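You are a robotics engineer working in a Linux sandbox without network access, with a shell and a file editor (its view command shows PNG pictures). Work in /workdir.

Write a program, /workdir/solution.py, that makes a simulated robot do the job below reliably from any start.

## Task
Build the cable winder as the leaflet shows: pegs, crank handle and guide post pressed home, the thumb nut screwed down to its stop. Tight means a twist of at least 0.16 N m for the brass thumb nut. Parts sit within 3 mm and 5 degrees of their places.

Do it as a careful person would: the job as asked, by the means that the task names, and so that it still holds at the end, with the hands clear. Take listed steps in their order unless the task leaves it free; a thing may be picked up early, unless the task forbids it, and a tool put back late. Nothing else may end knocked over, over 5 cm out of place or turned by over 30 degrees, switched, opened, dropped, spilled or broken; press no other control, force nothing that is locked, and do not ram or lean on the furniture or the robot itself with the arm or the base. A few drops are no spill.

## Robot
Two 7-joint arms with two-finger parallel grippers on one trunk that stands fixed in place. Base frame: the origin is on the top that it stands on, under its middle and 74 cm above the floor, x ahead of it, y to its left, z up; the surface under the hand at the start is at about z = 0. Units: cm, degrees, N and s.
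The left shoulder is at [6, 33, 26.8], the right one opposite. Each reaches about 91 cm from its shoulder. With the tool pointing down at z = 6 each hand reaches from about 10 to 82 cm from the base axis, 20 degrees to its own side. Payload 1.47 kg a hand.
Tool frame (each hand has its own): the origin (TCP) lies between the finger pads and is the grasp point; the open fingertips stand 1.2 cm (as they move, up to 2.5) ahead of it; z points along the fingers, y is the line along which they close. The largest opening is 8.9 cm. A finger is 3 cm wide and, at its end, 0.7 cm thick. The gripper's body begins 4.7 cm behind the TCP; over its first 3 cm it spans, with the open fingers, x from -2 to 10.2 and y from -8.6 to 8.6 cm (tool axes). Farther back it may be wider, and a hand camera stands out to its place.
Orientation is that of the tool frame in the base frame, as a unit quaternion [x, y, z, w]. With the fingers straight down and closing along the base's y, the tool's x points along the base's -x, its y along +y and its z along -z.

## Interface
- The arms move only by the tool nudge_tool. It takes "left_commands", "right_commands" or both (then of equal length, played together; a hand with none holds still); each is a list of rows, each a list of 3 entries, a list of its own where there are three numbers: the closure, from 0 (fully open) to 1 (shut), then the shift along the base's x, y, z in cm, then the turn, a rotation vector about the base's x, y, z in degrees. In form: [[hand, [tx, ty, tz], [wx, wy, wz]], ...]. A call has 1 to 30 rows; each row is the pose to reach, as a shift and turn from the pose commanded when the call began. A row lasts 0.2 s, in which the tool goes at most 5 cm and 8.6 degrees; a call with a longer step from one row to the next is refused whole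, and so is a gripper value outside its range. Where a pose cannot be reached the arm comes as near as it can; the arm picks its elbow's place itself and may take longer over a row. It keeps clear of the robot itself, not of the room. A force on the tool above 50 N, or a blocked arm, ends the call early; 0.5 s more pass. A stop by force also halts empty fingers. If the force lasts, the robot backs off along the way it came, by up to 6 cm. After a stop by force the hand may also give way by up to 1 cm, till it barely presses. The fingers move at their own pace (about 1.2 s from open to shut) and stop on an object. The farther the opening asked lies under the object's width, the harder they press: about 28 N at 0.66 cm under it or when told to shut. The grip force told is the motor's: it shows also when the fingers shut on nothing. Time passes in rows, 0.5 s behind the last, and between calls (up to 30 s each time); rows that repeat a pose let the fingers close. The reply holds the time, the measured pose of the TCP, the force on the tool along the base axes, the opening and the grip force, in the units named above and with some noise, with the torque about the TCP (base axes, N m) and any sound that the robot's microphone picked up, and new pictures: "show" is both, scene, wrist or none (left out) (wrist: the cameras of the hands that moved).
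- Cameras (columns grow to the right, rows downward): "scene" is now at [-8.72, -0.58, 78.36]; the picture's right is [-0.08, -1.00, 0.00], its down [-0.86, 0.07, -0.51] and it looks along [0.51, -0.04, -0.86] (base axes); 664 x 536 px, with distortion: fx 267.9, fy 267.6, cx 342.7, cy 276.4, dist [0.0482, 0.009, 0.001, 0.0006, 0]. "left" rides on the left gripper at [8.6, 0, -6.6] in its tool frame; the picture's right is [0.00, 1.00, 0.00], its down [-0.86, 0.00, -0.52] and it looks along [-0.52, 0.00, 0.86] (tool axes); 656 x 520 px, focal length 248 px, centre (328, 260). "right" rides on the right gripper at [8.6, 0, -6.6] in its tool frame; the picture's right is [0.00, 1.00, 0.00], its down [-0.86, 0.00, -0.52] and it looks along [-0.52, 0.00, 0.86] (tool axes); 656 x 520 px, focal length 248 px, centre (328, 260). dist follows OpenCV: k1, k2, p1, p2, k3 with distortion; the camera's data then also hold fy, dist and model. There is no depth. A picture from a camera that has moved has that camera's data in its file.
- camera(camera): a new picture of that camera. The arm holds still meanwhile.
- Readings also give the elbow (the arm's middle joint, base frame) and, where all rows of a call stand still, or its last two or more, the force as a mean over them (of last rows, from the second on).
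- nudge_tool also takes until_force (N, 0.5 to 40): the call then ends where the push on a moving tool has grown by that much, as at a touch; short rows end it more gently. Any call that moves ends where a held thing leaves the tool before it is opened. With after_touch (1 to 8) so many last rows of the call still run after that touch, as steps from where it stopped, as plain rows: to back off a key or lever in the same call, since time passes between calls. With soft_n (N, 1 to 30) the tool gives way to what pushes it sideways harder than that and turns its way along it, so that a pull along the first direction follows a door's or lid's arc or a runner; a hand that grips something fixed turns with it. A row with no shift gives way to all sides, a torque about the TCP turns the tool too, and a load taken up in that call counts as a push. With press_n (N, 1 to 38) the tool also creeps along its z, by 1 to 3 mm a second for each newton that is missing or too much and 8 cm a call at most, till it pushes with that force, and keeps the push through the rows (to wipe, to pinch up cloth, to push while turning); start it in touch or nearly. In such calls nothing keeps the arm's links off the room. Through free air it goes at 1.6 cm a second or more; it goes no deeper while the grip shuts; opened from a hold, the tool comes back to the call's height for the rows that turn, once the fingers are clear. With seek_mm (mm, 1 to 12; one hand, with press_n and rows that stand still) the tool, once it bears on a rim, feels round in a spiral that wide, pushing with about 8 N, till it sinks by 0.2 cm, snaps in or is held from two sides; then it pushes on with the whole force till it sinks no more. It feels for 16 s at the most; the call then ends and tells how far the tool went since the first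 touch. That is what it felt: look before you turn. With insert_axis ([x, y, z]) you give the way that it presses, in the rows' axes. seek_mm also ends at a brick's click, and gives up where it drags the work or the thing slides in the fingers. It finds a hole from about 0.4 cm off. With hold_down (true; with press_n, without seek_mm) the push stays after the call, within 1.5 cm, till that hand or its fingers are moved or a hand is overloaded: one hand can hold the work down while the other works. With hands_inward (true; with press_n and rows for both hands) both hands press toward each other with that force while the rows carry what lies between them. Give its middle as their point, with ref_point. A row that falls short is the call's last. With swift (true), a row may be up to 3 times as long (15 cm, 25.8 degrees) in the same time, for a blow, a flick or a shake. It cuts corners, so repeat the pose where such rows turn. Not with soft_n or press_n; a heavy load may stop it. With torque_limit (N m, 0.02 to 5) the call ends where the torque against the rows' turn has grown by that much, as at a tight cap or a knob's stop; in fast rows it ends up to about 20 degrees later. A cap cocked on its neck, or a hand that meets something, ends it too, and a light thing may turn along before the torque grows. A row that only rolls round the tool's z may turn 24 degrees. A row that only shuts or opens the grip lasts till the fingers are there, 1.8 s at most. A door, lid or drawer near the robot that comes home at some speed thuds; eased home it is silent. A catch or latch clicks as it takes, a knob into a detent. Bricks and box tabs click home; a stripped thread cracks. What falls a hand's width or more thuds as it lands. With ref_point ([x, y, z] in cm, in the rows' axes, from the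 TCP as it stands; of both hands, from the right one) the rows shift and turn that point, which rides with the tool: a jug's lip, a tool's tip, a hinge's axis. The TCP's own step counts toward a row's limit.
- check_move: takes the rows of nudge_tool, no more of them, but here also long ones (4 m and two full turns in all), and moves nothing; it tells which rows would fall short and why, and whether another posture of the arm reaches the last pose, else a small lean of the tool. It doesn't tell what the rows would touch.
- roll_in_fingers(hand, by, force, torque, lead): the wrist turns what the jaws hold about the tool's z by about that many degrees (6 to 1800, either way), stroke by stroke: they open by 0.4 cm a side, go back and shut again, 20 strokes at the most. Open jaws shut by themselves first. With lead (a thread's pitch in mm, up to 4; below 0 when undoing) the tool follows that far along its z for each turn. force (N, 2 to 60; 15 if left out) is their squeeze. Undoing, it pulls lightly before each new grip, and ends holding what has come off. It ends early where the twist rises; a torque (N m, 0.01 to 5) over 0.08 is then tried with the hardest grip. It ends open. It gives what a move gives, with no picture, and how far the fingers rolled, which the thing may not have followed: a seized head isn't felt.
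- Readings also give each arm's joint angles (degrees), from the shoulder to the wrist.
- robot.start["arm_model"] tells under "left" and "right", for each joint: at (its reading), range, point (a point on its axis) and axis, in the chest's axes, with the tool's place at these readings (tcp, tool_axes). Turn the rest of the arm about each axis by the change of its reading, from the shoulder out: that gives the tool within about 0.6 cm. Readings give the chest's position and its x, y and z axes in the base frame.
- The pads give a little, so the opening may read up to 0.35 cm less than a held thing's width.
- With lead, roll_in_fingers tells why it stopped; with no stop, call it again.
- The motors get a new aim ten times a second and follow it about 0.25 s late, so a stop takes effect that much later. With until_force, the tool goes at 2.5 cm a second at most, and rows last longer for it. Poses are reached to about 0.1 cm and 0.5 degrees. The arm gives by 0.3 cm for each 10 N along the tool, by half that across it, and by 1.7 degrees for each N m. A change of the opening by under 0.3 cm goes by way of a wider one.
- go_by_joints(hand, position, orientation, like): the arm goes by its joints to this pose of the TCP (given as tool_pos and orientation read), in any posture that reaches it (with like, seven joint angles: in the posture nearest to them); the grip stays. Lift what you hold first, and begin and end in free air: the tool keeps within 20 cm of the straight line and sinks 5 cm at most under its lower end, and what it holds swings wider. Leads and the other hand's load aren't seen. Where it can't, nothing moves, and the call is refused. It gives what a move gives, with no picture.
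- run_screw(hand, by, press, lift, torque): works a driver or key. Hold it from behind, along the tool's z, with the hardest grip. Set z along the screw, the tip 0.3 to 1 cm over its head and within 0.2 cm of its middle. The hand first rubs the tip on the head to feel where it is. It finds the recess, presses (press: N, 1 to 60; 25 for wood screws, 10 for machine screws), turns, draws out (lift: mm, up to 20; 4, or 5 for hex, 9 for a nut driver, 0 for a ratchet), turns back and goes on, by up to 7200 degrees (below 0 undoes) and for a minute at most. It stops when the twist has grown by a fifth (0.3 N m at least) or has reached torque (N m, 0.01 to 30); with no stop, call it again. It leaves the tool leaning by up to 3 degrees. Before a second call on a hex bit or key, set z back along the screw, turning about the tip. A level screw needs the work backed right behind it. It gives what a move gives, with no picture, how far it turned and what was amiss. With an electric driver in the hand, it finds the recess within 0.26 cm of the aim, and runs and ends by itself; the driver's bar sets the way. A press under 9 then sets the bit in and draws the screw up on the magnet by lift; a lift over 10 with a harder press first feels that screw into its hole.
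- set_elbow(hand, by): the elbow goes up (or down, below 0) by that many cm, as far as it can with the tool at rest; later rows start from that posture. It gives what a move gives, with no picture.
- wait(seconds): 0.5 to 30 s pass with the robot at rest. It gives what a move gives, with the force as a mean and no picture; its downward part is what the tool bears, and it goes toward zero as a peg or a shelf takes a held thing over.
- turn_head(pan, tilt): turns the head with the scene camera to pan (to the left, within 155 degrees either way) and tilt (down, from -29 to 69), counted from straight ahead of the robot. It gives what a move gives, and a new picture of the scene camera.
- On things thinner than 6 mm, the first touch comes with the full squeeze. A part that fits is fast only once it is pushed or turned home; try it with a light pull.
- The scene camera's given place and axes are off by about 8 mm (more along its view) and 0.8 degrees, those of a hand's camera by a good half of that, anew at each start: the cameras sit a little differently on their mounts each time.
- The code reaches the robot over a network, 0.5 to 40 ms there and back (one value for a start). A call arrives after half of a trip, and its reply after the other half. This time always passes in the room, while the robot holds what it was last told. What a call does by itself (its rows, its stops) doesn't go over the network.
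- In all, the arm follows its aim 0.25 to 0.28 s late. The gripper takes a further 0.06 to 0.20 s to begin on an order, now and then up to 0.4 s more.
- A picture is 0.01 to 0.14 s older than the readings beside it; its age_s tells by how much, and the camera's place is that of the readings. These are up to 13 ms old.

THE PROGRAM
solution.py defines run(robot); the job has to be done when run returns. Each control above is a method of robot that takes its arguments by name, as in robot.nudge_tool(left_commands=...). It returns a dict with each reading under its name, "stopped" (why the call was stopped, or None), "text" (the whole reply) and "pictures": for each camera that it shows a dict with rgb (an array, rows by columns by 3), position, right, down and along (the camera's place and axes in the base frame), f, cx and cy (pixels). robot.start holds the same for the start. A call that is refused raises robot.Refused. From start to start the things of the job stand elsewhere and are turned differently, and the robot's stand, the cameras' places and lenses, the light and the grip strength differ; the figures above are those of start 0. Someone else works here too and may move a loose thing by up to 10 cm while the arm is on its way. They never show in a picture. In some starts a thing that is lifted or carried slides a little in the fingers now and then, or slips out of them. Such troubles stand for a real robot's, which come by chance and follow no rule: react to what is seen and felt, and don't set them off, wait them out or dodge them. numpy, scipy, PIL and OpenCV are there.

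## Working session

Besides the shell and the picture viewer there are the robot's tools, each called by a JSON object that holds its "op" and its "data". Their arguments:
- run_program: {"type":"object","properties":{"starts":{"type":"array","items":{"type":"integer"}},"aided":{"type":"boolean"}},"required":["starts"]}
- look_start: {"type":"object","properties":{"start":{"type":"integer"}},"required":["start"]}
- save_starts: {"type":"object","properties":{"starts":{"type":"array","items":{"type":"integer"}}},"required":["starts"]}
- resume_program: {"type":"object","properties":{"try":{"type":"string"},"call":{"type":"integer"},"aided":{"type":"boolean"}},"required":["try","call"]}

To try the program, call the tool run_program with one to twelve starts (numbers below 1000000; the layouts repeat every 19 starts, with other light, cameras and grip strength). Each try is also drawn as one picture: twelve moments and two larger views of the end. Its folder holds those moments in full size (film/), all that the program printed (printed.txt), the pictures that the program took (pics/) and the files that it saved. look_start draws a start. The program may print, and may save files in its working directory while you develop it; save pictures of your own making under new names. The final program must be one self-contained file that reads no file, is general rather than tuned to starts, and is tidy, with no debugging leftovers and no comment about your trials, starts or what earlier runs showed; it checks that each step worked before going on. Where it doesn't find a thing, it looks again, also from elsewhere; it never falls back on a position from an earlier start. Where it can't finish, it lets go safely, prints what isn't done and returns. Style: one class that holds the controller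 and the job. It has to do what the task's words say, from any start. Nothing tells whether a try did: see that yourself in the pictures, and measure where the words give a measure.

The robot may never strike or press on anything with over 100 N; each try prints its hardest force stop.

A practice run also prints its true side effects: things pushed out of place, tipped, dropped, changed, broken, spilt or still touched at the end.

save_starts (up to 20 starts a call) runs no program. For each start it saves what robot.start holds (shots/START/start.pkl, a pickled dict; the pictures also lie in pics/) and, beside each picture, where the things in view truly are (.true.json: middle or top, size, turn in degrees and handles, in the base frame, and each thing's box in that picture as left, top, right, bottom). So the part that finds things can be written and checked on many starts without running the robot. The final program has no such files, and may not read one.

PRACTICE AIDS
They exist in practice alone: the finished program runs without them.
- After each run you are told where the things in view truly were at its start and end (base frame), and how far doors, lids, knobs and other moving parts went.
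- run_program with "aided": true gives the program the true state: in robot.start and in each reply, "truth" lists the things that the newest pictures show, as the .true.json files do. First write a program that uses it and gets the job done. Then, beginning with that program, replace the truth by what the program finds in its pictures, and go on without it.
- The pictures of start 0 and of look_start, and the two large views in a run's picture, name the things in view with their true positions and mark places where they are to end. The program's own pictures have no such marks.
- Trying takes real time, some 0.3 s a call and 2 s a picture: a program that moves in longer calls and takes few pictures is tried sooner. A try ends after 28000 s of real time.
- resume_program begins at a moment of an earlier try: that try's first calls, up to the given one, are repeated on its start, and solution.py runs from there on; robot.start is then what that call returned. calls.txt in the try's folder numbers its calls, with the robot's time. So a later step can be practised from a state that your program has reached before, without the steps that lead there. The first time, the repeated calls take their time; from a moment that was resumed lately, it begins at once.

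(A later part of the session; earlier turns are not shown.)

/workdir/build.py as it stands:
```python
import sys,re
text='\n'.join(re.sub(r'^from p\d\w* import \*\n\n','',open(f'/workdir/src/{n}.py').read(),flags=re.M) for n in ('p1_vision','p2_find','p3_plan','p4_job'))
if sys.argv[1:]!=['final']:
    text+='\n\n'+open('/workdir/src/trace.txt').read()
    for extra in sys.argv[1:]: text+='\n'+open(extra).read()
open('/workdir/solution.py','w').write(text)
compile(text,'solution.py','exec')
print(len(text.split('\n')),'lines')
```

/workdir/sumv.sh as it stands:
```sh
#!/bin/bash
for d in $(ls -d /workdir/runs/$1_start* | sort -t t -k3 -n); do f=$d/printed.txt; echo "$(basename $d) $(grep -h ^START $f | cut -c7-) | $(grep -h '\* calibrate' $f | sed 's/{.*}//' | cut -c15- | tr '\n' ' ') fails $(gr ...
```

{"op": "run_program", "data": {"starts": [218,303], "aided": true}}

```text
start 218: the program ran to its end; ended at 130 s after 60 calls; force stops 0; side effects: none; picture: runs/039_start218/film.png
truly, at the start (base frame, cm): winder foot middle [12.9, 2.8, 5.8], turned -98.0 degrees; orange bearing ring middle [35.5, -12.2, 0.6], turned 77.0 degrees; blue disc middle [41.9, 5.2, 1.6], turned 29.0 degrees; yellow disc middle [29.4, 18.2, 1.3], turned 173.0 degrees; winding peg middle [29.5, -12.7, 2.7], turned 21.0 degrees; winding peg middle [48.6, -13.5, 2.7], turned -56.0 degrees; winding peg middle [49.0, -19.2, 2.7], turned -99.0 degrees; winding peg middle [11.1, -16.7, 2.7], turned 168.0 degrees; brass thumb nut middle [46.4, -31.4, 0.7], turned -82.0 degrees; red crank handle middle [17.2, -13.7, 2.7], turned -133.0 degrees; black guide post middle [23.1, -12.2, 3.6], turned -40.0 degrees; peg block middle [31.5, -24.5, 0.9], turned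 -90.0 degrees; cable winder leaflet middle [61.9, -8.8, 13.3], turned -89.0 degrees; light switch rocker middle [73.5, -47.0, 45.3], turned to 7.0 degrees (shut -7.0, open 7.0); black fuse cap middle [41.5, 28.5, 1.3], turned 90.0 degrees; ceramic fuse middle [42.8, 35.5, 2.0], turned 90.0 degrees
truly, at the end (base frame, cm): winder foot middle [12.9, 2.8, 5.8], turned -98.0 degrees; orange bearing ring middle [35.5, -12.2, 0.6], turned 77.0 degrees; blue disc middle [41.9, 5.2, 1.6], turned 29.0 degrees; yellow disc middle [29.4, 18.2, 1.3], turned 173.0 degrees; winding peg middle [29.5, -12.7, 2.7], turned 21.0 degrees; winding peg middle [48.6, -13.5, 2.7], turned -56.0 degrees; winding peg middle [49.0, -19.2, 2.7], turned -99.0 degrees; winding peg middle [11.1, -16.7, 2.7], turned 168.0 degrees; brass thumb nut middle [46.4, -31.4, 0.7], turned -82.0 degrees; red crank handle middle [17.2, -13.7, 2.7], turned -133.0 degrees; black guide post middle [23.1, -12.2, 3.6], turned -40.0 degrees; peg block middle [31.5, -24.5, 0.9], turned -90.0 degrees; silver battery charger middle [39.8, 51.0, 3.4], turned 90.0 degrees; plug block middle [42.8, 56.0, 1.8], turned -90.0 degrees; green blanking plug middle [39.8, 42.0, 2.4], turned 90.0 degrees; purple cell middle [43.9, 41.5, 3.5], turned -90.0 degrees
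truly, parts that move: light switch rocker turns from -7 (shut) to 7 (open) degrees: 7 at the start, 7 to 7 on the way, 7 at the end
0 e37  
   60 t130 nudge r 1 [24.02, -8.79, 23.21] F [0.1, -0.2, 1.0] w 0.6 0.0 e37 show=wrist  
  * calibrate True {'left': array([-0.52, -0.16,  0.41, -0.28, -0.2 , -0.16]), 'right': array([-0.23, -0.29,  0.35,  0.03,  0.08,  0.23])} n=rllllllllrrrr ['0.92/8350']
  * find_winder True [13.27  5.13  0.  ] -98 ['0.91/2028']
  * is_seated ('ring', False, array([ 0.01, -0.01, -0.18,  0.  ])) ['0.20/681']
  * take_stock missing []; block[ 31.55 -24.45  -0.  ] blue[41.96  5.16 -0.  ] yellow[29.43 18.18  0.  ] ring[ 35.51 -12.22  -0.  ] post[ 23.14 -12.24   0.  ] handle[ 17.18 -13.78   0.  ] peg[ 29.54 -12.73   0.  ] nut[ 46.48 -31.43  -0.  ] peg[ 48.66 -13.47   0.  ] peg[ 49.02 -19.17   0.  ] peg[ 11.17 -16.67   0.  ] ['0.34/716']
RESULT missing [] worst 0.11 foot median 0.07 n 12 t130
cpu 94

start 303: the program ran to its end; ended at 132 s after 60 calls; force stops 0; side effects: none; picture: runs/039_start303/film.png
truly, at the start (base frame, cm): winder foot middle [30.6, -4.4, 5.8], turned -2.0 degrees; orange bearing ring middle [43.5, -10.4, 0.6], turned 83.0 degrees; blue disc middle [24.8, 11.0, 1.6], turned 161.0 degrees; yellow disc middle [38.0, 12.3, 1.3], turned -19.0 degrees; winding peg middle [46.9, -5.3, 2.7], turned -84.0 degrees; winding peg middle [27.9, -12.7, 2.7], turned -55.0 degrees; winding peg middle [18.2, -19.2, 2.7], turned 177.0 degrees; winding peg middle [46.1, -31.2, 2.7], turned 125.0 degrees; brass thumb nut middle [37.4, -14.0, 0.7], turned 65.0 degrees; red crank handle middle [28.9, -24.4, 3.5], turned 105.0 degrees; black guide post middle [31.6, -12.6, 3.6], turned 14.0 degrees; peg block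 middle [31.5, -24.5, 0.9], turned -90.0 degrees; cable winder leaflet middle [62.2, -2.2, 13.3], turned -88.0 degrees; black fuse cap middle [41.5, 28.5, 1.3], turned 90.0 degrees; ceramic fuse middle [42.8, 35.5, 2.0], turned 90.0 degrees; purple cell middle [43.9, 41.5, 3.5], turned -90.0 degrees
truly, at the end (base frame, cm): winder foot middle [30.6, -4.4, 5.8], turned -2.0 degrees; orange bearing ring middle [43.5, -10.4, 0.6], turned 83.0 degrees; blue disc middle [24.8, 11.0, 1.6], turned 161.0 degrees; yellow disc middle [38.0, 12.3, 1.3], turned -19.0 degrees; winding peg middle [46.9, -5.3, 2.7], turned -84.0 degrees; winding peg middle [27.9, -12.7, 2.7], turned -55.0 degrees; winding peg middle [18.2, -19.2, 2.7], turned 177.0 degrees; winding peg middle [46.1, -31.2, 2.7], turned 125.0 degrees; brass thumb nut middle [37.4, -14.0, 0.7], turned 65.0 degrees; red crank handle middle [28.9, -24.4, 3.5], turned 105.0 degrees; black guide post middle [31.6, -12.6, 3.6], turned 14.0 degrees; peg block middle [31.5, -24.5, 0.9], turned -90.0 degrees; silver battery charger middle [39.8, 51.0, 3.4], turned 90.0 degrees; plug block middle [42.8, 56.0, 1.8], turned -90.0 degrees; green blanking plug middle [39.8, 42.0, 2.4], turned 90.0 degrees; purple cell middle [43.9, 41.5, 3.5], turned -90.0 degrees
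8 by=30  
   60 t132 nudge r 1 [24.09, -18.46, 23.03] F [0.4, 0.4, -0.1] w 0.55 0.1 e38 show=wrist  
  * calibrate True {'left': array([ 0.07, -0.48, -0.84,  0.57, -0.34,  0.58]), 'right': array([-0.7 ,  0.13,  0.1 , -0.2 ,  0.23,  0.05])} n=rllllllllrrrr ['0.85/8476']
  * find_winder True [28.19 -4.36  0.  ] -2 ['0.82/2129']
  * is_seated ('ring', False, array([ 0.01, -0.  ,  0.02,  0.  ])) ['0.14/825']
  * take_stock missing []; block[ 31.52 -24.51  -0.  ] blue[24.83 10.92 -0.  ] yellow[38.01 12.29 -0.  ] ring[ 43.49 -10.41  -0.  ] post[ 31.54 -12.61   0.  ] nut[ 37.36 -14.    -0.  ] handle[ 28.93 -24.45   0.85] peg[ 46.15 -31.24   0.  ] peg[ 18.19 -19.23   0.  ] peg[ 27.89 -12.71   0.  ] peg[46.86 -5.33  0.  ] ['0.73/863']
RESULT missing [] worst 0.09 blue median 0.05 n 12 t132
cpu 73
```

```bash
cd /workdir; ls runs | tail -2; ./sumv.sh 039; python3 build.py final; md5sum solution.py v/solution_039.py
```

```text
039_start218
039_start303
039_start218 right swing -177 wound 153 left swing -139 wound -140 | False  n=rllll ['0.86/2469'] True  n=rllllllllrrrr ['0.92/8350']  fails 4 STRAIGHTEN ('right',) RESULT missing [] worst 0.11 foot median 0.07 n 12 t130 
039_start303 right swing -175 wound 156 left swing -142 wound -142 | False  n=rllll ['0.83/2918'] True  n=rllllllllrrrr ['0.85/8476']  fails 4 STRAIGHTEN ('right',) RESULT missing [] worst 0.09 blue median 0.05 n 12 t132 
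1647 lines
c72636cd6bbb1266275fd1e41fdd43b6  solution.py
c72636cd6bbb1266275fd1e41fdd43b6  v/solution_039.py
```

```bash
cd /workdir && md5sum solution.py v/solution_039.py && wc -l solution.py && ls && cat sumr.sh
```

```text
c72636cd6bbb1266275fd1e41fdd43b6  solution.py
c72636cd6bbb1266275fd1e41fdd43b6  v/solution_039.py
1646 solution.py
build.py
cams.py
e1.py
e2.py
e3.py
e4.py
ed.py
lst.py
mont.py
mont2.py
pics
runs
shots
solution.py
src
src_019
src_021
src_025
src_026
src_027
src_030
src_035
src_039
start0
sumr.sh
sumv.sh
t1.py
t10.py
t11.py
t12.py
t13.py
t14.py
t15.py
t16.py
t17.py
t18.py
t19.py
t2.py
t20.py
t21.py
t22.py
t23.py
t24.py
t25.py
t26.py
t27.py
t28.py
t29.py
t3.py
t30.py
t31.py
t32.py
t33.py
t34.py
t35.py
t36.py
t37.py
t38.py
t39.py
t4.py
t40.py
t41.py
t42.py
t43.py
t44.py
t45.py
t46.py
t47.py
t48.py
t5.py
t6.py
t7.py
t8.py
t9.py
unused.py
v
#!/bin/bash
# short account of tries: sumr.sh RUN
for d in $(ls -d /workdir/runs/$1_start* | sort -t t -k3 -n); do echo "== $(basename $d) $(tail -1 $d/calls.txt)"; grep "^Trouble\|^DROPPED\|^Not done\|^The cable\|CRASH\|Error\|^SET_DOWN\|REFUSED\|^cpu" $d/printed.txt | cut -c1-200 | uniq -c; echo "   seeks $(grep -c seek_mm $d/printed.txt), aligns $(grep -c '\* track_winder' $d/printed.txt)"; done
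```

{"op": "run_program", "data": {"starts": [400,401,402,403,404,405,406,407,408,409,410,411]}}

```text
start 400: the program ran to its end; ended at 809 s after 375 calls; force stops 0; side effects: none; picture: runs/040_start400/film.png
truly, at the start (base frame, cm): winder foot middle [22.6, -1.8, 5.8], turned -97.0 degrees; orange bearing ring middle [34.1, 7.3, 0.6], turned 159.0 degrees; blue disc middle [18.8, 15.5, 1.6], turned 9.0 degrees; yellow disc middle [42.1, 17.7, 1.3], turned -140.0 degrees; winding peg middle [14.3, -22.8, 2.7], turned 157.0 degrees; winding peg middle [43.1, -17.7, 2.7], turned -173.0 degrees; winding peg middle [28.8, -13.1, 2.7], turned 119.0 degrees; brass thumb nut middle [47.4, -11.5, 0.7], turned -162.0 degrees; red crank handle middle [45.2, -30.3, 2.7], turned -128.0 degrees; black guide post middle [42.1, -11.6, 3.6], turned -120.0 degrees; cable winder leaflet middle [62.4, -4.0, 13.3], turned -90.0 degrees; peg block middle [31.5, -24.5, 0.9], turned -90.0 degrees; black fuse cap middle [41.5, 28.5, 1.3], turned 90.0 degrees; ceramic fuse middle [42.8, 35.5, 2.0], turned 90.0 degrees; purple cell middle [43.9, 41.5, 3.5], turned -90.0 degrees; purple cell middle [47.7, 41.5, 3.5], turned 90.0 degrees
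truly, at the end (base frame, cm): winder foot middle [22.6, -1.6, 5.8], turned -96.0 degrees; blue disc middle [22.9, 0.8, 4.6], turned -6.0 degrees; yellow disc middle [22.9, 0.8, 8.9], turned -96.0 degrees; winding peg middle [25.8, 0.5, 5.9], turned -138.0 degrees; winding peg middle [22.6, -2.2, 5.9], turned 111.0 degrees; winding peg middle [19.9, 1.1, 5.9], turned 45.0 degrees; brass thumb nut middle [22.8, 0.8, 10.9], turned -122.0 degrees; red crank handle middle [20.3, -1.3, 10.4], turned -60.0 degrees; black guide post middle [22.0, -7.6, 4.2], turned 128.0 degrees; silver battery charger middle [39.8, 51.0, 3.4], turned 90.0 degrees; plug block middle [42.8, 56.0, 1.8], turned -90.0 degrees; green blanking plug middle [39.8, 42.0, 2.4], turned 90.0 degrees; purple cell middle [43.9, 41.5, 3.5], turned -90.0 degrees; purple cell middle [47.7, 41.5, 3.5], turned 90.0 degrees; ceramic fuse middle [42.8, 35.5, 2.0], turned 90.0 degrees; charging bar leaflet middle [62.8, 54.0, 13.3], turned -90.0 degrees
The ring is mounted.
The blue is mounted.
The peg is mounted.
The peg is mounted.
The peg is mounted.
The peg is mounted.
The yellow is mounted.
The nut is mounted.
The handle is mounted.
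Trouble: the winder isn't where it was.
The post is mounted.
The cable winder is built.

start 401: the program ran to its end; ended at 812 s after 393 calls; force stops 0; side effects: none; picture: runs/040_start401/film.png
truly, at the start (base frame, cm): winder foot middle [12.8, -2.8, 5.8], turned 93.0 degrees; orange bearing ring middle [30.5, 1.6, 0.6], turned 98.0 degrees; blue disc middle [14.9, 18.6, 1.6], turned 145.0 degrees; yellow disc middle [35.4, 21.9, 1.3], turned 103.0 degrees; winding peg middle [44.5, -18.7, 2.7], turned 133.0 degrees; winding peg middle [26.4, 5.7, 2.7], turned -148.0 degrees; winding peg middle [25.7, 22.7, 2.7], turned -40.0 degrees; winding peg middle [39.9, 2.1, 2.7], turned 31.0 degrees; brass thumb nut middle [24.7, -34.4, 0.7], turned -103.0 degrees; red crank handle middle [34.7, -22.9, 2.7], turned 141.0 degrees; black guide post middle [37.2, -4.9, 3.6], turned -104.0 degrees; cable winder leaflet middle [56.1, 6.0, 13.3], turned -91.0 degrees; peg block middle [26.5, -19.5, 0.9], turned -90.0 degrees; black fuse cap middle [36.5, 33.5, 1.3], turned 90.0 degrees; ceramic fuse middle [37.8, 40.5, 2.0], turned 90.0 degrees
truly, at the end (base frame, cm): winder foot middle [12.8, -2.8, 5.8], turned 93.0 degrees; blue disc middle [12.9, -5.2, 4.6], turned 93.0 degrees; yellow disc middle [12.9, -5.2, 8.9], turned 93.0 degrees; winding peg middle [12.7, -2.2, 5.9], turned 152.0 degrees; winding peg middle [9.9, -5.3, 5.9], turned 179.0 degrees; winding peg middle [13.1, -8.2, 5.9], turned -98.0 degrees; winding peg middle [15.9, -5.0, 5.9], turned -7.0 degrees; brass thumb nut middle [12.9, -5.2, 10.9], turned -119.0 degrees; red crank handle middle [15.2, -2.6, 10.4], turned -171.0 degrees; black guide post middle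 [12.5, 3.3, 4.2], turned -70.0 degrees; silver battery charger middle [34.8, 56.0, 3.4], turned 90.0 degrees; green blanking plug middle [34.8, 47.0, 2.4], turned 90.0 degrees; purple cell middle [38.9, 46.5, 3.5], turned -90.0 degrees; plug block middle [37.8, 61.0, 1.8], turned -90.0 degrees; purple cell middle [42.7, 46.5, 3.5], turned 90.0 degrees; charging bar leaflet middle [57.8, 59.0, 13.3], turned -90.0 degrees
The ring is mounted.
The blue is mounted.
The peg is mounted.
The peg is mounted.
Trouble: the right hand touched something on its way down.
The peg is mounted.
The peg is mounted.
The yellow is mounted.
The nut is mounted.
The handle is mounted.
Trouble: the post isn't seen at its seat.
The cable winder is built.

start 402: the program ran to its end; ended at 732 s after 333 calls; force stops 0; side effects: none; picture: runs/040_start402/film.png
truly, at the start (base frame, cm): winder foot middle [23.4, 1.5, 5.8], turned 176.0 degrees; orange bearing ring middle [43.0, -0.2, 0.6], turned 53.0 degrees; blue disc middle [16.6, 17.3, 1.6], turned 8.0 degrees; yellow disc middle [35.9, 23.0, 1.3], turned -115.0 degrees; winding peg middle [9.8, -10.9, 2.7], turned -130.0 degrees; winding peg middle [34.3, -3.1, 2.7], turned -18.0 degrees; winding peg middle [15.2, -9.5, 2.7], turned 14.0 degrees; winding peg middle [28.5, 9.7, 2.7], turned -58.0 degrees; brass thumb nut middle [40.0, -26.1, 0.7], turned 173.0 degrees; red crank handle middle [44.3, -14.7, 2.7], turned 132.0 degrees; black guide post middle [29.7, -25.8, 0.9], turned -7.0 degrees; cable winder leaflet middle [57.4, 1.0, 13.3], turned -90.0 degrees; peg block middle [30.9, -14.9, 0.9], turned -87.0 degrees; black fuse cap middle [36.5, 33.5, 1.3], turned 90.0 degrees
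truly, at the end (base frame, cm): winder foot middle [23.5, 1.4, 5.8], turned 175.0 degrees; blue disc middle [25.9, 1.2, 4.6], turned -4.0 degrees; yellow disc middle [25.9, 1.2, 8.9], turned 176.0 degrees; winding peg middle [28.9, 1.0, 5.9], turned -102.0 degrees; winding peg middle [22.9, 1.4, 5.9], turned -40.0 degrees; winding peg middle [26.1, 4.2, 5.9], turned -4.0 degrees; winding peg middle [25.7, -1.8, 5.9], turned -83.0 degrees; brass thumb nut middle [25.9, 1.2, 10.9], turned 172.0 degrees; red crank handle middle [23.6, 3.8, 10.4], turned 179.0 degrees; black guide post middle [17.5, 1.9, 4.2], turned 18.0 degrees; silver battery charger middle [34.8, 56.0, 3.4], turned 90.0 degrees; green blanking plug middle [34.8, 47.0, 2.4], turned 90.0 degrees; purple cell middle [38.9, 46.5, 3.5], turned -90.0 degrees; plug block middle [37.8, 61.0, 1.8], turned -90.0 degrees; purple cell middle [42.7, 46.5, 3.5], turned 90.0 degrees; ceramic fuse middle [37.8, 40.5, 2.0], turned 90.0 degrees
The ring is mounted.
The blue is mounted.
The peg is mounted.
The peg is mounted.
The peg is mounted.
The peg is mounted.
The yellow is mounted.
The nut is mounted.
The handle is mounted.
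The post is mounted.
The cable winder is built.

start 403: the program ran to its end; ended at 902 s after 432 calls; force stops 0; side effects: none; picture: runs/040_start403/film.png
truly, at the start (base frame, cm): winder foot middle [25.1, 1.1, 5.8], turned -100.0 degrees; orange bearing ring middle [46.2, 2.9, 0.6], turned -130.0 degrees; blue disc middle [26.1, 23.3, 1.6], turned 0.0 degrees; yellow disc middle [43.4, 13.3, 1.3], turned 123.0 degrees; winding peg middle [36.8, -3.4, 2.7], turned 94.0 degrees; winding peg middle [23.2, -36.9, 2.7], turned -179.0 degrees; winding peg middle [43.4, -4.6, 2.7], turned 159.0 degrees; winding peg middle [13.1, -8.9, 2.7], turned -87.0 degrees; brass thumb nut middle [17.8, -12.9, 0.7], turned 176.0 degrees; red crank handle middle [13.2, -15.4, 2.7], turned -4.0 degrees; black guide post middle [45.8, -24.6, 3.6], turned -134.0 degrees; peg block middle [31.5, -19.5, 0.9], turned -90.0 degrees; cable winder leaflet middle [62.3, 0.7, 13.3], turned -92.0 degrees; light switch rocker middle [73.5, -42.0, 45.3], turned to 7.0 degrees (shut -7.0, open 7.0); black fuse cap middle [41.5, 33.5, 1.3], turned 90.0 degrees
truly, at the end (base frame, cm): winder foot middle [25.1, 1.1, 5.8], turned -100.0 degrees; blue disc middle [25.6, 3.5, 4.6], turned -12.0 degrees; yellow disc middle [25.6, 3.5, 8.9], turned -101.0 degrees; winding peg middle [25.0, 0.5, 5.9], turned 81.0 degrees; winding peg middle [22.6, 4.1, 5.9], turned -67.0 degrees; winding peg middle [28.5, 2.9, 5.9], turned 149.0 degrees; winding peg middle [26.2, 6.4, 5.9], turned -98.0 degrees; brass thumb nut middle [25.5, 3.5, 10.9], turned 127.0 degrees; red crank handle middle [22.8, 1.6, 10.4], turned 18.0 degrees; black guide post middle [24.2, -4.8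, 4.2], turned -83.0 degrees; silver battery charger middle [39.8, 56.0, 3.4], turned 90.0 degrees; green blanking plug middle [39.8, 47.0, 2.4], turned 90.0 degrees; purple cell middle [43.9, 46.5, 3.5], turned -90.0 degrees; plug block middle [42.8, 61.0, 1.8], turned -90.0 degrees; purple cell middle [47.7, 46.5, 3.5], turned 90.0 degrees; black fuse cap middle [41.5, 33.5, 1.3], turned 90.0 degrees
truly, parts that move: light switch rocker turns from -7 (shut) to 7 (open) degrees: 7 at the start, 7 to 7 on the way, 7 at the end
The ring is mounted.
The blue is mounted.
The peg is mounted.
The peg is mounted.
The peg is mounted.
The peg is mounted.
The yellow is mounted.
Trouble: the left hand was stopped in row 8 (left hand): the held thing left the tool; the commanded pose is now the measured one.
Trouble: the nut isn't where it was.
The nut is mounted.
The handle is mounted.
The post is mounted.
The cable winder is built.

start 404: the program ran to its end; ended at 901 s after 414 calls; force stops 0; side effects: none; picture: runs/040_start404/film.png
truly, at the start (base frame, cm): winder foot middle [21.0, -36.2, 5.8], turned 180.0 degrees; orange bearing ring middle [36.6, -41.6, 0.6], turned -46.0 degrees; blue disc middle [14.5, -17.8, 1.6], turned -147.0 degrees; yellow disc middle [33.0, -13.9, 1.3], turned -179.0 degrees; winding peg middle [35.0, -21.6, 2.7], turned 160.0 degrees; winding peg middle [39.1, -36.1, 2.7], turned -45.0 degrees; winding peg middle [9.7, -59.7, 2.7], turned -35.0 degrees; winding peg middle [35.8, -29.9, 2.7], turned 9.0 degrees; brass thumb nut middle [45.7, -45.7, 0.7], turned 129.0 degrees; red crank handle middle [48.2, -33.3, 2.7], turned 176.0 degrees; black guide post middle [18.4, -44.8, 3.6], turned -148.0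 degrees; purple cell middle [47.7, 11.5, 3.5], turned 90.0 degrees; ceramic fuse middle [42.8, 5.5, 2.0], turned 90.0 degrees; black fuse cap middle [41.5, -1.5, 1.3], turned 90.0 degrees; purple cell middle [43.9, 11.5, 3.5], turned -90.0 degrees; green blanking plug middle [39.8, 12.0, 2.4], turned 90.0 degrees
truly, at the end (base frame, cm): winder foot middle [24.3, -37.3, 5.8], turned -177.0 degrees; blue disc middle [26.7, -37.2, 4.6], turned -178.0 degrees; yellow disc middle [26.7, -37.2, 8.9], turned -178.0 degrees; winding peg middle [29.8, -37.1, 5.9], turned 131.0 degrees; winding peg middle [26.9, -40.2, 5.9], turned -62.0 degrees; winding peg middle [26.7, -34.2, 5.9], turned 44.0 degrees; brass thumb nut middle [26.7, -37.2, 10.9], turned 131.0 degrees; red crank handle middle [24.3, -34.9, 10.4], turned -164.0 degrees; black guide post middle [18.4, -37.7, 4.2], turned -133.0 degrees; peg block middle [31.5, -54.5, 0.9], turned -90.0 degrees; small parts block middle [33.0, 64.5, 1.0], turned -90.0 degrees; cable winder leaflet middle [61.3, -39.3, 13.3], turned -93.0 degrees; battery case middle [29.5, 88.0, 1.1], turned -90.0 degrees; plug block middle [42.8, 26.0, 1.8], turned -90.0 degrees; orange case lid middle [42.0, 88.0, 0.9], turned -90.0 degrees; silver battery charger middle [39.8, 21.0, 3.4], turned 90.0 degrees
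The ring is mounted.
The blue is mounted.
The peg is mounted.
The peg is mounted.
The peg is mounted.
The peg is mounted.
The yellow is mounted.
Trouble: the right hand was stopped in row 4 (right hand): the arm was blocked (arm near the robot's body); the commanded pose is now the measured one.
The nut is mounted.
The handle is mounted.
The post is mounted.
The cable winder is built.

start 405: the program ran to its end; ended at 1028 s after 509 calls; force stops 0; side effects: none; picture: runs/040_start405/film.png
truly, at the start (base frame, cm): winder foot middle [25.6, 2.2, 5.8], turned 130.0 degrees; orange bearing ring middle [43.3, -1.4, 0.6], turned -176.0 degrees; blue disc middle [27.5, 24.3, 1.6], turned 161.0 degrees; yellow disc middle [41.8, 23.7, 1.3], turned -98.0 degrees; winding peg middle [39.3, -8.5, 2.7], turned -41.0 degrees; winding peg middle [43.8, -9.6, 2.7], turned 138.0 degrees; winding peg middle [37.3, -0.5, 2.7], turned 111.0 degrees; winding peg middle [41.6, -26.8, 2.7], turned 161.0 degrees; brass thumb nut middle [41.0, 10.7, 0.7], turned 171.0 degrees; red crank handle middle [47.8, -15.0, 2.7], turned -100.0 degrees; black guide post middle [22.9, -10.8, 3.6], turned 76.0 degrees; peg block middle [31.5, -19.5, 0.9], turned -90.0 degrees; black fuse cap middle [41.5, 33.5, 1.3], turned 90.0 degrees; cable winder leaflet middle [62.6, -1.0, 13.3], turned -92.0 degrees; ceramic fuse middle [42.8, 40.5, 2.0], turned 90.0 degrees; purple cell middle [43.9, 46.5, 3.5], turned -90.0 degrees
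truly, at the end (base frame, cm): winder foot middle [25.6, 2.2, 5.8], turned 130.0 degrees; blue disc middle [27.1, 0.3, 4.6], turned -142.0 degrees; yellow disc middle [27.1, 0.3, 8.9], turned 129.0 degrees; winding peg middle [29.0, -2.1, 5.9], turned -44.0 degrees; winding peg middle [25.3, 2.6, 5.9], turned -120.0 degrees; winding peg middle [29.5, 2.2, 5.9], turned 123.0 degrees; winding peg middle [24.8, -1.6, 5.9], turned -146.0 degrees; brass thumb nut middle [27.1, 0.3, 10.9], turned 147.0 degrees; red crank handle middle [27.4, 3.8, 10.4], turned -59.0 degrees; black guide post middle [21.8, 6.9, 4.2], turned 85.0 degrees; silver battery charger middle [39.8, 56.0, 3.4], turned 90.0 degrees; green blanking plug middle [39.8, 47.0, 2.4], turned 90.0 degrees; purple cell middle [43.9, 46.5, 3.5], turned -90.0 degrees; plug block middle [42.8, 61.0, 1.8], turned -90.0 degrees; purple cell middle [47.7, 46.5, 3.5], turned 90.0 degrees; ceramic fuse middle [42.8, 40.5, 2.0], turned 90.0 degrees
The ring is mounted.
Trouble: the winder isn't where it was.
The blue is mounted.
The peg is mounted.
The peg is mounted.
Trouble: the winder isn't where it was.
Trouble: the winder isn't where it was.
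Trouble: the winder isn't where it was.
Trouble: the peg isn't seen at its seat.
The peg is mounted.
The yellow is mounted.
The nut is mounted.
The handle is mounted.
The post is mounted.
The cable winder is built.

start 406: the program ran to its end; ended at 683 s after 326 calls; force stops 0; side effects: none; picture: runs/040_start406/film.png
truly, at the start (base frame, cm): winder foot middle [29.8, 2.1, 5.8], turned -89.0 degrees; orange bearing ring middle [38.8, 1.1, 0.6], turned 131.0 degrees; blue disc middle [18.8, 19.1, 1.6], turned -73.0 degrees; yellow disc middle [34.6, 20.0, 1.3], turned -33.0 degrees; winding peg middle [38.7, -13.1, 2.7], turned 131.0 degrees; winding peg middle [2.3, -11.3, 2.7], turned 179.0 degrees; winding peg middle [34.6, -25.8, 2.7], turned -31.0 degrees; winding peg middle [38.0, -5.5, 2.7], turned -174.0 degrees; brass thumb nut middle [43.7, -7.6, 0.7], turned -72.0 degrees; red crank handle middle [13.5, -2.1, 2.7], turned 173.0 degrees; black guide post middle [9.1, -9.9, 3.6], turned 161.0 degrees; cable winder leaflet middle [57.7, -9.6, 13.3], turned -89.0 degrees; peg block middle [26.5, -19.5, 0.9], turned -90.0 degrees; black fuse cap middle [36.5, 33.5, 1.3], turned 90.0 degrees
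truly, at the end (base frame, cm): winder foot middle [29.8, 2.2, 5.8], turned -89.0 degrees; blue disc middle [29.8, 4.6, 4.6], turned -88.0 degrees; yellow disc middle [29.8, 4.6, 8.9], turned -88.0 degrees; winding peg middle [26.8, 4.5, 5.9], turned 115.0 degrees; winding peg middle [32.8, 4.7, 5.9], turned -133.0 degrees; winding peg middle [29.9, 1.6, 5.9], turned -173.0 degrees; brass thumb nut middle [29.8, 4.6, 10.9], turned -70.0 degrees; red crank handle middle [27.5, 2.1, 10.4], turned -175.0 degrees; black guide post middle [29.9, -3.9, 4.2], turned -167.0 degrees; silver battery charger middle [34.8, 56.0, 3.4], turned 90.0 degrees; green blanking plug middle [34.8, 47.0, 2.4], turned 90.0 degrees; purple cell middle [38.9, 46.5, 3.5], turned -90.0 degrees; plug block middle [37.8, 61.0, 1.8], turned -90.0 degrees; purple cell middle [42.7, 46.5, 3.5], turned 90.0 degrees; ceramic fuse middle [37.8, 40.5, 2.0], turned 90.0 degrees; charging bar leaflet middle [57.8, 59.0, 13.3], turned -90.0 degrees
The ring is mounted.
The blue is mounted.
The peg is mounted.
The peg is mounted.
The peg is mounted.
The peg is mounted.
The yellow is mounted.
The nut is mounted.
The handle is mounted.
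The post is mounted.
The cable winder is built.

start 407: the program ran to its end; ended at 712 s after 329 calls; force stops 0; side effects: none; picture: runs/040_start407/film.png
truly, at the start (base frame, cm): winder foot middle [24.4, 1.9, 5.8], turned -83.0 degrees; orange bearing ring middle [36.0, -11.0, 0.6], turned -154.0 degrees; blue disc middle [18.0, 20.5, 1.6], turned 42.0 degrees; yellow disc middle [35.0, 22.6, 1.3], turned 137.0 degrees; winding peg middle [38.9, 4.1, 2.7], turned 89.0 degrees; winding peg middle [41.3, -23.9, 2.7], turned 86.0 degrees; winding peg middle [9.3, 4.4, 2.7], turned 159.0 degrees; winding peg middle [43.1, -14.9, 2.7], turned -85.0 degrees; brass thumb nut middle [10.2, -10.6, 0.7], turned 87.0 degrees; red crank handle middle [14.5, -14.2, 2.7], turned -118.0 degrees; black guide post middle [20.8, -30.7, 3.6], turned 140.0 degrees; peg block middle [26.5, -19.5, 0.9], turned -90.0 degrees; cable winder leaflet middle [57.2, 0.7, 13.3], turned -91.0 degrees; black fuse cap middle [36.5, 33.5, 1.3], turned 90.0 degrees; ceramic fuse middle [37.8, 40.5, 2.0], turned 90.0 degrees
truly, at the end (base frame, cm): winder foot middle [24.4, 1.9, 5.8], turned -83.0 degrees; blue disc middle [24.1, 4.3, 4.6], turned 6.0 degrees; yellow disc middle [24.1, 4.3, 8.9], turned -84.0 degrees; winding peg middle [24.5, 1.3, 5.9], turned 64.0 degrees; winding peg middle [23.8, 7.3, 5.9], turned 127.0 degrees; winding peg middle [21.1, 4.0, 5.9], turned -87.0 degrees; winding peg middle [27.1, 4.6, 5.9], turned -53.0 degrees; brass thumb nut middle [24.1, 4.3, 10.9], turned 111.0 degrees; red crank handle middle [22.0, 1.6, 10.4], turned -102.0 degrees; black guide post middle [25.1, -4.1, 4.2], turned 100.0 degrees; silver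 battery charger middle [34.8, 56.0, 3.4], turned 90.0 degrees; green blanking plug middle [34.8, 47.0, 2.4], turned 90.0 degrees; purple cell middle [38.9, 46.5, 3.5], turned -90.0 degrees; plug block middle [37.8, 61.0, 1.8], turned -90.0 degrees; purple cell middle [42.7, 46.5, 3.5], turned 90.0 degrees; charging bar leaflet middle [57.9, 59.0, 13.3], turned -90.0 degrees
The ring is mounted.
The blue is mounted.
The peg is mounted.
The peg is mounted.
The peg is mounted.
The peg is mounted.
The yellow is mounted.
The nut is mounted.
The handle is mounted.
The post is mounted.
The cable winder is built.

start 408: the program ran to its end; ended at 733 s after 334 calls; force stops 0; side effects: none; picture: runs/040_start408/film.png
truly, at the start (base frame, cm): winder foot middle [12.9, 2.8, 5.8], turned -98.0 degrees; orange bearing ring middle [35.5, -12.2, 0.6], turned 77.0 degrees; blue disc middle [41.9, 5.2, 1.6], turned 29.0 degrees; yellow disc middle [29.4, 18.2, 1.3], turned 173.0 degrees; winding peg middle [29.5, -12.7, 2.7], turned 21.0 degrees; winding peg middle [48.6, -13.5, 2.7], turned -56.0 degrees; winding peg middle [49.0, -19.2, 2.7], turned -99.0 degrees; winding peg middle [11.1, -16.7, 2.7], turned 168.0 degrees; brass thumb nut middle [46.4, -31.4, 0.7], turned -82.0 degrees; red crank handle middle [17.2, -13.7, 2.7], turned -133.0 degrees; black guide post middle [23.1, -12.2, 3.6], turned -40.0 degrees; peg block middle [31.5, -24.5, 0.9], turned -90.0 degrees; cable winder leaflet middle [61.9, -8.8, 13.3], turned -89.0 degrees; black fuse cap middle [41.5, 28.5, 1.3], turned 90.0 degrees; ceramic fuse middle [42.8, 35.5, 2.0], turned 90.0 degrees
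truly, at the end (base frame, cm): winder foot middle [12.9, 2.8, 5.8], turned -98.0 degrees; blue disc middle [13.3, 5.2, 4.6], turned -8.0 degrees; yellow disc middle [13.3, 5.2, 8.9], turned -98.0 degrees; winding peg middle [12.9, 2.2, 5.9], turned -51.0 degrees; winding peg middle [16.3, 4.8, 5.9], turned 175.0 degrees; brass thumb nut middle [13.3, 5.2, 10.9], turned -3.0 degrees; red crank handle middle [10.5, 3.1, 10.4], turned -112.0 degrees; black guide post middle [12.2, -3.2, 4.2], turned -50.0 degrees; silver battery charger middle [39.8, 51.0, 3.4], turned 90.0 degrees; plug block middle [42.8, 56.0, 1.8], turned -90.0 degrees; green blanking plug middle [39.8, 42.0, 2.4], turned 90.0 degrees; purple cell middle [43.9, 41.5, 3.5], turned -90.0 degrees; purple cell middle [47.7, 41.5, 3.5], turned 90.0 degrees; charging bar leaflet middle [62.8, 54.0, 13.3], turned -90.0 degrees; black fuse cap middle [41.5, 28.5, 1.3], turned 90.0 degrees; peg block middle [31.5, -24.5, 0.9], turned -90.0 degrees
The ring is mounted.
The blue is mounted.
The peg is mounted.
The peg is mounted.
The peg is mounted.
The peg is mounted.
The yellow is mounted.
The nut is mounted.
The handle is mounted.
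The post is mounted.
The cable winder is built.

start 409: the program ran to its end; ended at 708 s after 350 calls; force stops 0; side effects: none; picture: runs/040_start409/film.png
truly, at the start (base frame, cm): winder foot middle [16.9, -1.0, 5.8], turned -146.0 degrees; orange bearing ring middle [38.9, -5.2, 0.6], turned -59.0 degrees; blue disc middle [16.3, 22.3, 1.6], turned 82.0 degrees; yellow disc middle [30.1, 14.8, 1.3], turned 111.0 degrees; winding peg middle [44.4, -18.2, 2.7], turned 100.0 degrees; winding peg middle [11.3, -14.1, 2.7], turned -15.0 degrees; winding peg middle [28.5, -5.4, 2.7], turned -4.0 degrees; winding peg middle [15.7, -19.0, 2.7], turned 25.0 degrees; brass thumb nut middle [29.8, 4.9, 0.7], turned 49.0 degrees; red crank handle middle [11.3, -20.6, 2.7], turned -42.0 degrees; black guide post middle [38.0, -15.1, 3.6], turned -145.0 degrees; cable winder leaflet middle [55.3, 6.2, 13.3], turned -93.0 degrees; peg block middle [26.5, -19.5, 0.9], turned -90.0 degrees; black fuse cap middle [36.5, 33.5, 1.3], turned 90.0 degrees; ceramic fuse middle [37.8, 40.5, 2.0], turned 90.0 degrees; purple cell middle [42.7, 46.5, 3.5], turned 90.0 degrees
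truly, at the end (base frame, cm): winder foot middle [16.9, -1.0, 5.8], turned -146.0 degrees; blue disc middle [18.9, 0.3, 4.6], turned 34.0 degrees; yellow disc middle [19.0, 0.3, 8.9], turned -145.0 degrees; winding peg middle [20.7, -2.2, 5.9], turned 5.0 degrees; winding peg middle [16.5, -1.4, 5.9], turned -18.0 degrees; winding peg middle [21.4, 2.0, 5.9], turned 47.0 degrees; brass thumb nut middle [18.9, 0.3, 10.9], turned 54.0 degrees; red crank handle middle [15.6, 0.9, 10.4], turned 176.0 degrees; black guide post middle [12.0, -4.4, 4.2], turned -95.0 degrees; silver battery charger middle [34.8, 56.0, 3.4], turned 90.0 degrees; green blanking plug middle [34.8, 47.0, 2.4], turned 90.0 degrees; purple cell middle [38.9, 46.5, 3.5], turned -90.0 degrees; plug block middle [37.8, 61.0, 1.8], turned -90.0 degrees; purple cell middle [42.7, 46.5, 3.5], turned 90.0 degrees; charging bar leaflet middle [57.8, 59.0, 13.3], turned -90.0 degrees; black fuse cap middle [36.5, 33.5, 1.3], turned 90.0 degrees
The ring is mounted.
The blue is mounted.
The peg is mounted.
The peg is mounted.
The peg is mounted.
The peg is mounted.
The yellow is mounted.
The nut is mounted.
The handle is mounted.
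The post is mounted.
The cable winder is built.

start 410: the program ran to its end; ended at 848 s after 417 calls; force stops 0; side effects: none; picture: runs/040_start410/film.png
truly, at the start (base frame, cm): winder foot middle [18.9, 0.1, 5.8], turned 12.0 degrees; orange bearing ring middle [34.2, 8.6, 0.6], turned -123.0 degrees; blue disc middle [24.3, 14.1, 1.6], turned -9.0 degrees; yellow disc middle [38.1, 19.1, 1.3], turned -100.0 degrees; winding peg middle [40.7, 10.4, 2.7], turned -95.0 degrees; winding peg middle [31.7, -29.0, 2.7], turned 108.0 degrees; winding peg middle [18.0, -9.4, 2.7], turned 44.0 degrees; winding peg middle [32.3, 0.3, 2.7], turned -145.0 degrees; brass thumb nut middle [43.1, 0.0, 0.7], turned -179.0 degrees; red crank handle middle [7.5, -15.5, 2.7], turned -74.0 degrees; black guide post middle [11.3, -20.2, 3.6], turned 110.0 degrees; peg block middle [26.5, -19.5, 0.9], turned -90.0 degrees; cable winder leaflet middle [57.0, 4.9, 13.3], turned -90.0 degrees; black fuse cap middle [36.5, 33.5, 1.3], turned 90.0 degrees; ceramic fuse middle [37.8, 40.5, 2.0], turned 90.0 degrees; purple cell middle [38.9, 46.5, 3.5], turned -90.0 degrees
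truly, at the end (base frame, cm): winder foot middle [18.9, 0.1, 5.8], turned 12.0 degrees; blue disc middle [16.5, -0.4, 4.6], turned -78.0 degrees; yellow disc middle [16.5, -0.4, 8.9], turned 13.0 degrees; winding peg middle [17.1, -3.3, 5.9], turned -130.0 degrees; winding peg middle [15.9, 2.6, 5.9], turned 120.0 degrees; winding peg middle [13.6, -1.0, 5.9], turned 7.0 degrees; winding peg middle [19.4, 0.3, 5.9], turned -157.0 degrees; brass thumb nut middle [16.6, -0.4, 10.9], turned 56.0 degrees; red crank handle middle [19.4, -2.2, 10.4], turned -67.0 degrees; black guide post middle [24.8, 1.4, 4.2], turned 134.0 degrees; silver battery charger middle [34.8, 56.0, 3.4], turned 90.0 degrees; green blanking plug middle [34.8, 47.0, 2.4], turned 90.0 degrees; purple cell middle [38.9, 46.5, 3.5], turned -90.0 degrees; plug block middle [37.8, 61.0, 1.8], turned -90.0 degrees; purple cell middle [42.7, 46.5, 3.5], turned 90.0 degrees; charging bar leaflet middle [57.8, 59.0, 13.3], turned -90.0 degrees
The ring is mounted.
The blue is mounted.
The peg is mounted.
Trouble: the peg isn't seen at its seat.
The peg is mounted.
The peg is mounted.
The yellow is mounted.
The nut is mounted.
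The handle is mounted.
The post is mounted.
The cable winder is built.

start 411: the program ran to its end; ended at 774 s after 353 calls; force stops 0; side effects: none; picture: runs/040_start411/film.png
truly, at the start (base frame, cm): winder foot middle [28.3, -3.0, 5.8], turned -74.0 degrees; orange bearing ring middle [45.2, -20.9, 0.6], turned -149.0 degrees; blue disc middle [21.6, 16.3, 1.6], turned -61.0 degrees; yellow disc middle [46.1, 19.7, 1.3], turned 95.0 degrees; winding peg middle [32.5, 8.5, 2.7], turned 127.0 degrees; winding peg middle [17.7, -27.8, 2.7], turned -43.0 degrees; winding peg middle [43.7, 9.6, 2.7], turned -48.0 degrees; winding peg middle [40.2, -2.7, 2.7], turned -122.0 degrees; brass thumb nut middle [46.1, -8.3, 0.7], turned -100.0 degrees; red crank handle middle [26.7, -36.1, 2.7], turned -102.0 degrees; black guide post middle [40.7, -32.0, 3.6], turned -42.0 degrees; black fuse cap middle [41.5, 28.5, 1.3], turned 90.0 degrees; cable winder leaflet middle [61.0, -9.3, 13.3], turned -91.0 degrees; peg block middle [31.5, -24.5, 0.9], turned -90.0 degrees; ceramic fuse middle [42.8, 35.5, 2.0], turned 90.0 degrees; purple cell middle [43.9, 41.5, 3.5], turned -90.0 degrees
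truly, at the end (base frame, cm): winder foot middle [28.3, -3.0, 5.8], turned -74.0 degrees; blue disc middle [27.7, -0.6, 4.6], turned -73.0 degrees; yellow disc middle [27.7, -0.6, 8.9], turned -74.0 degrees; winding peg middle [26.8, 2.3, 5.9], turned 146.0 degrees; winding peg middle [24.8, -1.5, 5.9], turned 150.0 degrees; winding peg middle [28.6, -3.5, 5.9], turned -65.0 degrees; winding peg middle [30.6, 0.2, 5.9], turned -109.0 degrees; brass thumb nut middle [27.7, -0.7, 10.9], turned -107.0 degrees; red crank handle middle [26.0, -3.6, 10.4], turned -149.0 degrees; black guide post middle [30.0, -8.7, 4.2], turned 4.0 degrees; silver battery charger middle [39.8, 51.0, 3.4], turned 90.0 degrees; plug block middle [42.8, 56.0, 1.8], turned -90.0 degrees; green blanking plug middle [39.8, 42.0, 2.4], turned 90.0 degrees; purple cell middle [43.9, 41.5, 3.5], turned -90.0 degrees; purple cell middle [47.7, 41.5, 3.5], turned 90.0 degrees; charging bar leaflet middle [62.9, 54.0, 13.3], turned -90.0 degrees
The ring is mounted.
The blue is mounted.
The peg is mounted.
The peg is mounted.
The peg is mounted.
The peg is mounted.
The yellow is mounted.
The nut is mounted.
The handle is mounted.
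The post is mounted.
The cable winder is built.
```

```bash
cd /workdir && cat mont2.py && ls runs/040_start404 && grep -n "blocked" runs/040_start404/calls.txt runs/040_start404/printed.txt | head; head -5 runs/040_start404/calls.txt; wc -l runs/040_start404/calls.txt
```

```text
import sys,glob,cv2,numpy as np
tiles=[]
for arg in sys.argv[2:]:
    start,i=arg.split(':')
    num=lambda p:int(p.split('/')[-1].split('_')[0])
    pics=sorted((p for p in glob.glob(f'runs/{sys.argv[1]}_start{start}/pics/*.png') if 'scene' not in p),key=num)
    im=cv2.imread(pics[int(i)]); h,w=im.shape[:2]
    im=im[h//2-230:h//2+170,w//2-200:w//2+200].copy()
    im=np.clip(im*(160/np.percentile(im,85)),0,255).astype(np.uint8)
    cv2.putText(im,f'{start} {num(pics[int(i)])}',(3,14),0,.5,(255,255,255),1); tiles.append(im)
while len(tiles)%4: tiles.append(tiles[0]*0)
cv2.imwrite('v/mont.png',np.vstack([np.hstack(tiles[i:i+4]) for i in range(0,len(tiles),4)]))
calls.txt
film
film.png
pics
printed.txt
solution.py
runs/040_start404/printed.txt:8:Trouble: the right hand was stopped in row 4 (right hand): the arm was blocked (arm near the robot's body); the commanded pose is now the measured one.
1 1.2 s nudge_tool
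2 1.9 s nudge_tool
3 3.1 s nudge_tool
4 3.8 s nudge_tool
5 4.2 s check_move
414 runs/040_start404/calls.txt
```

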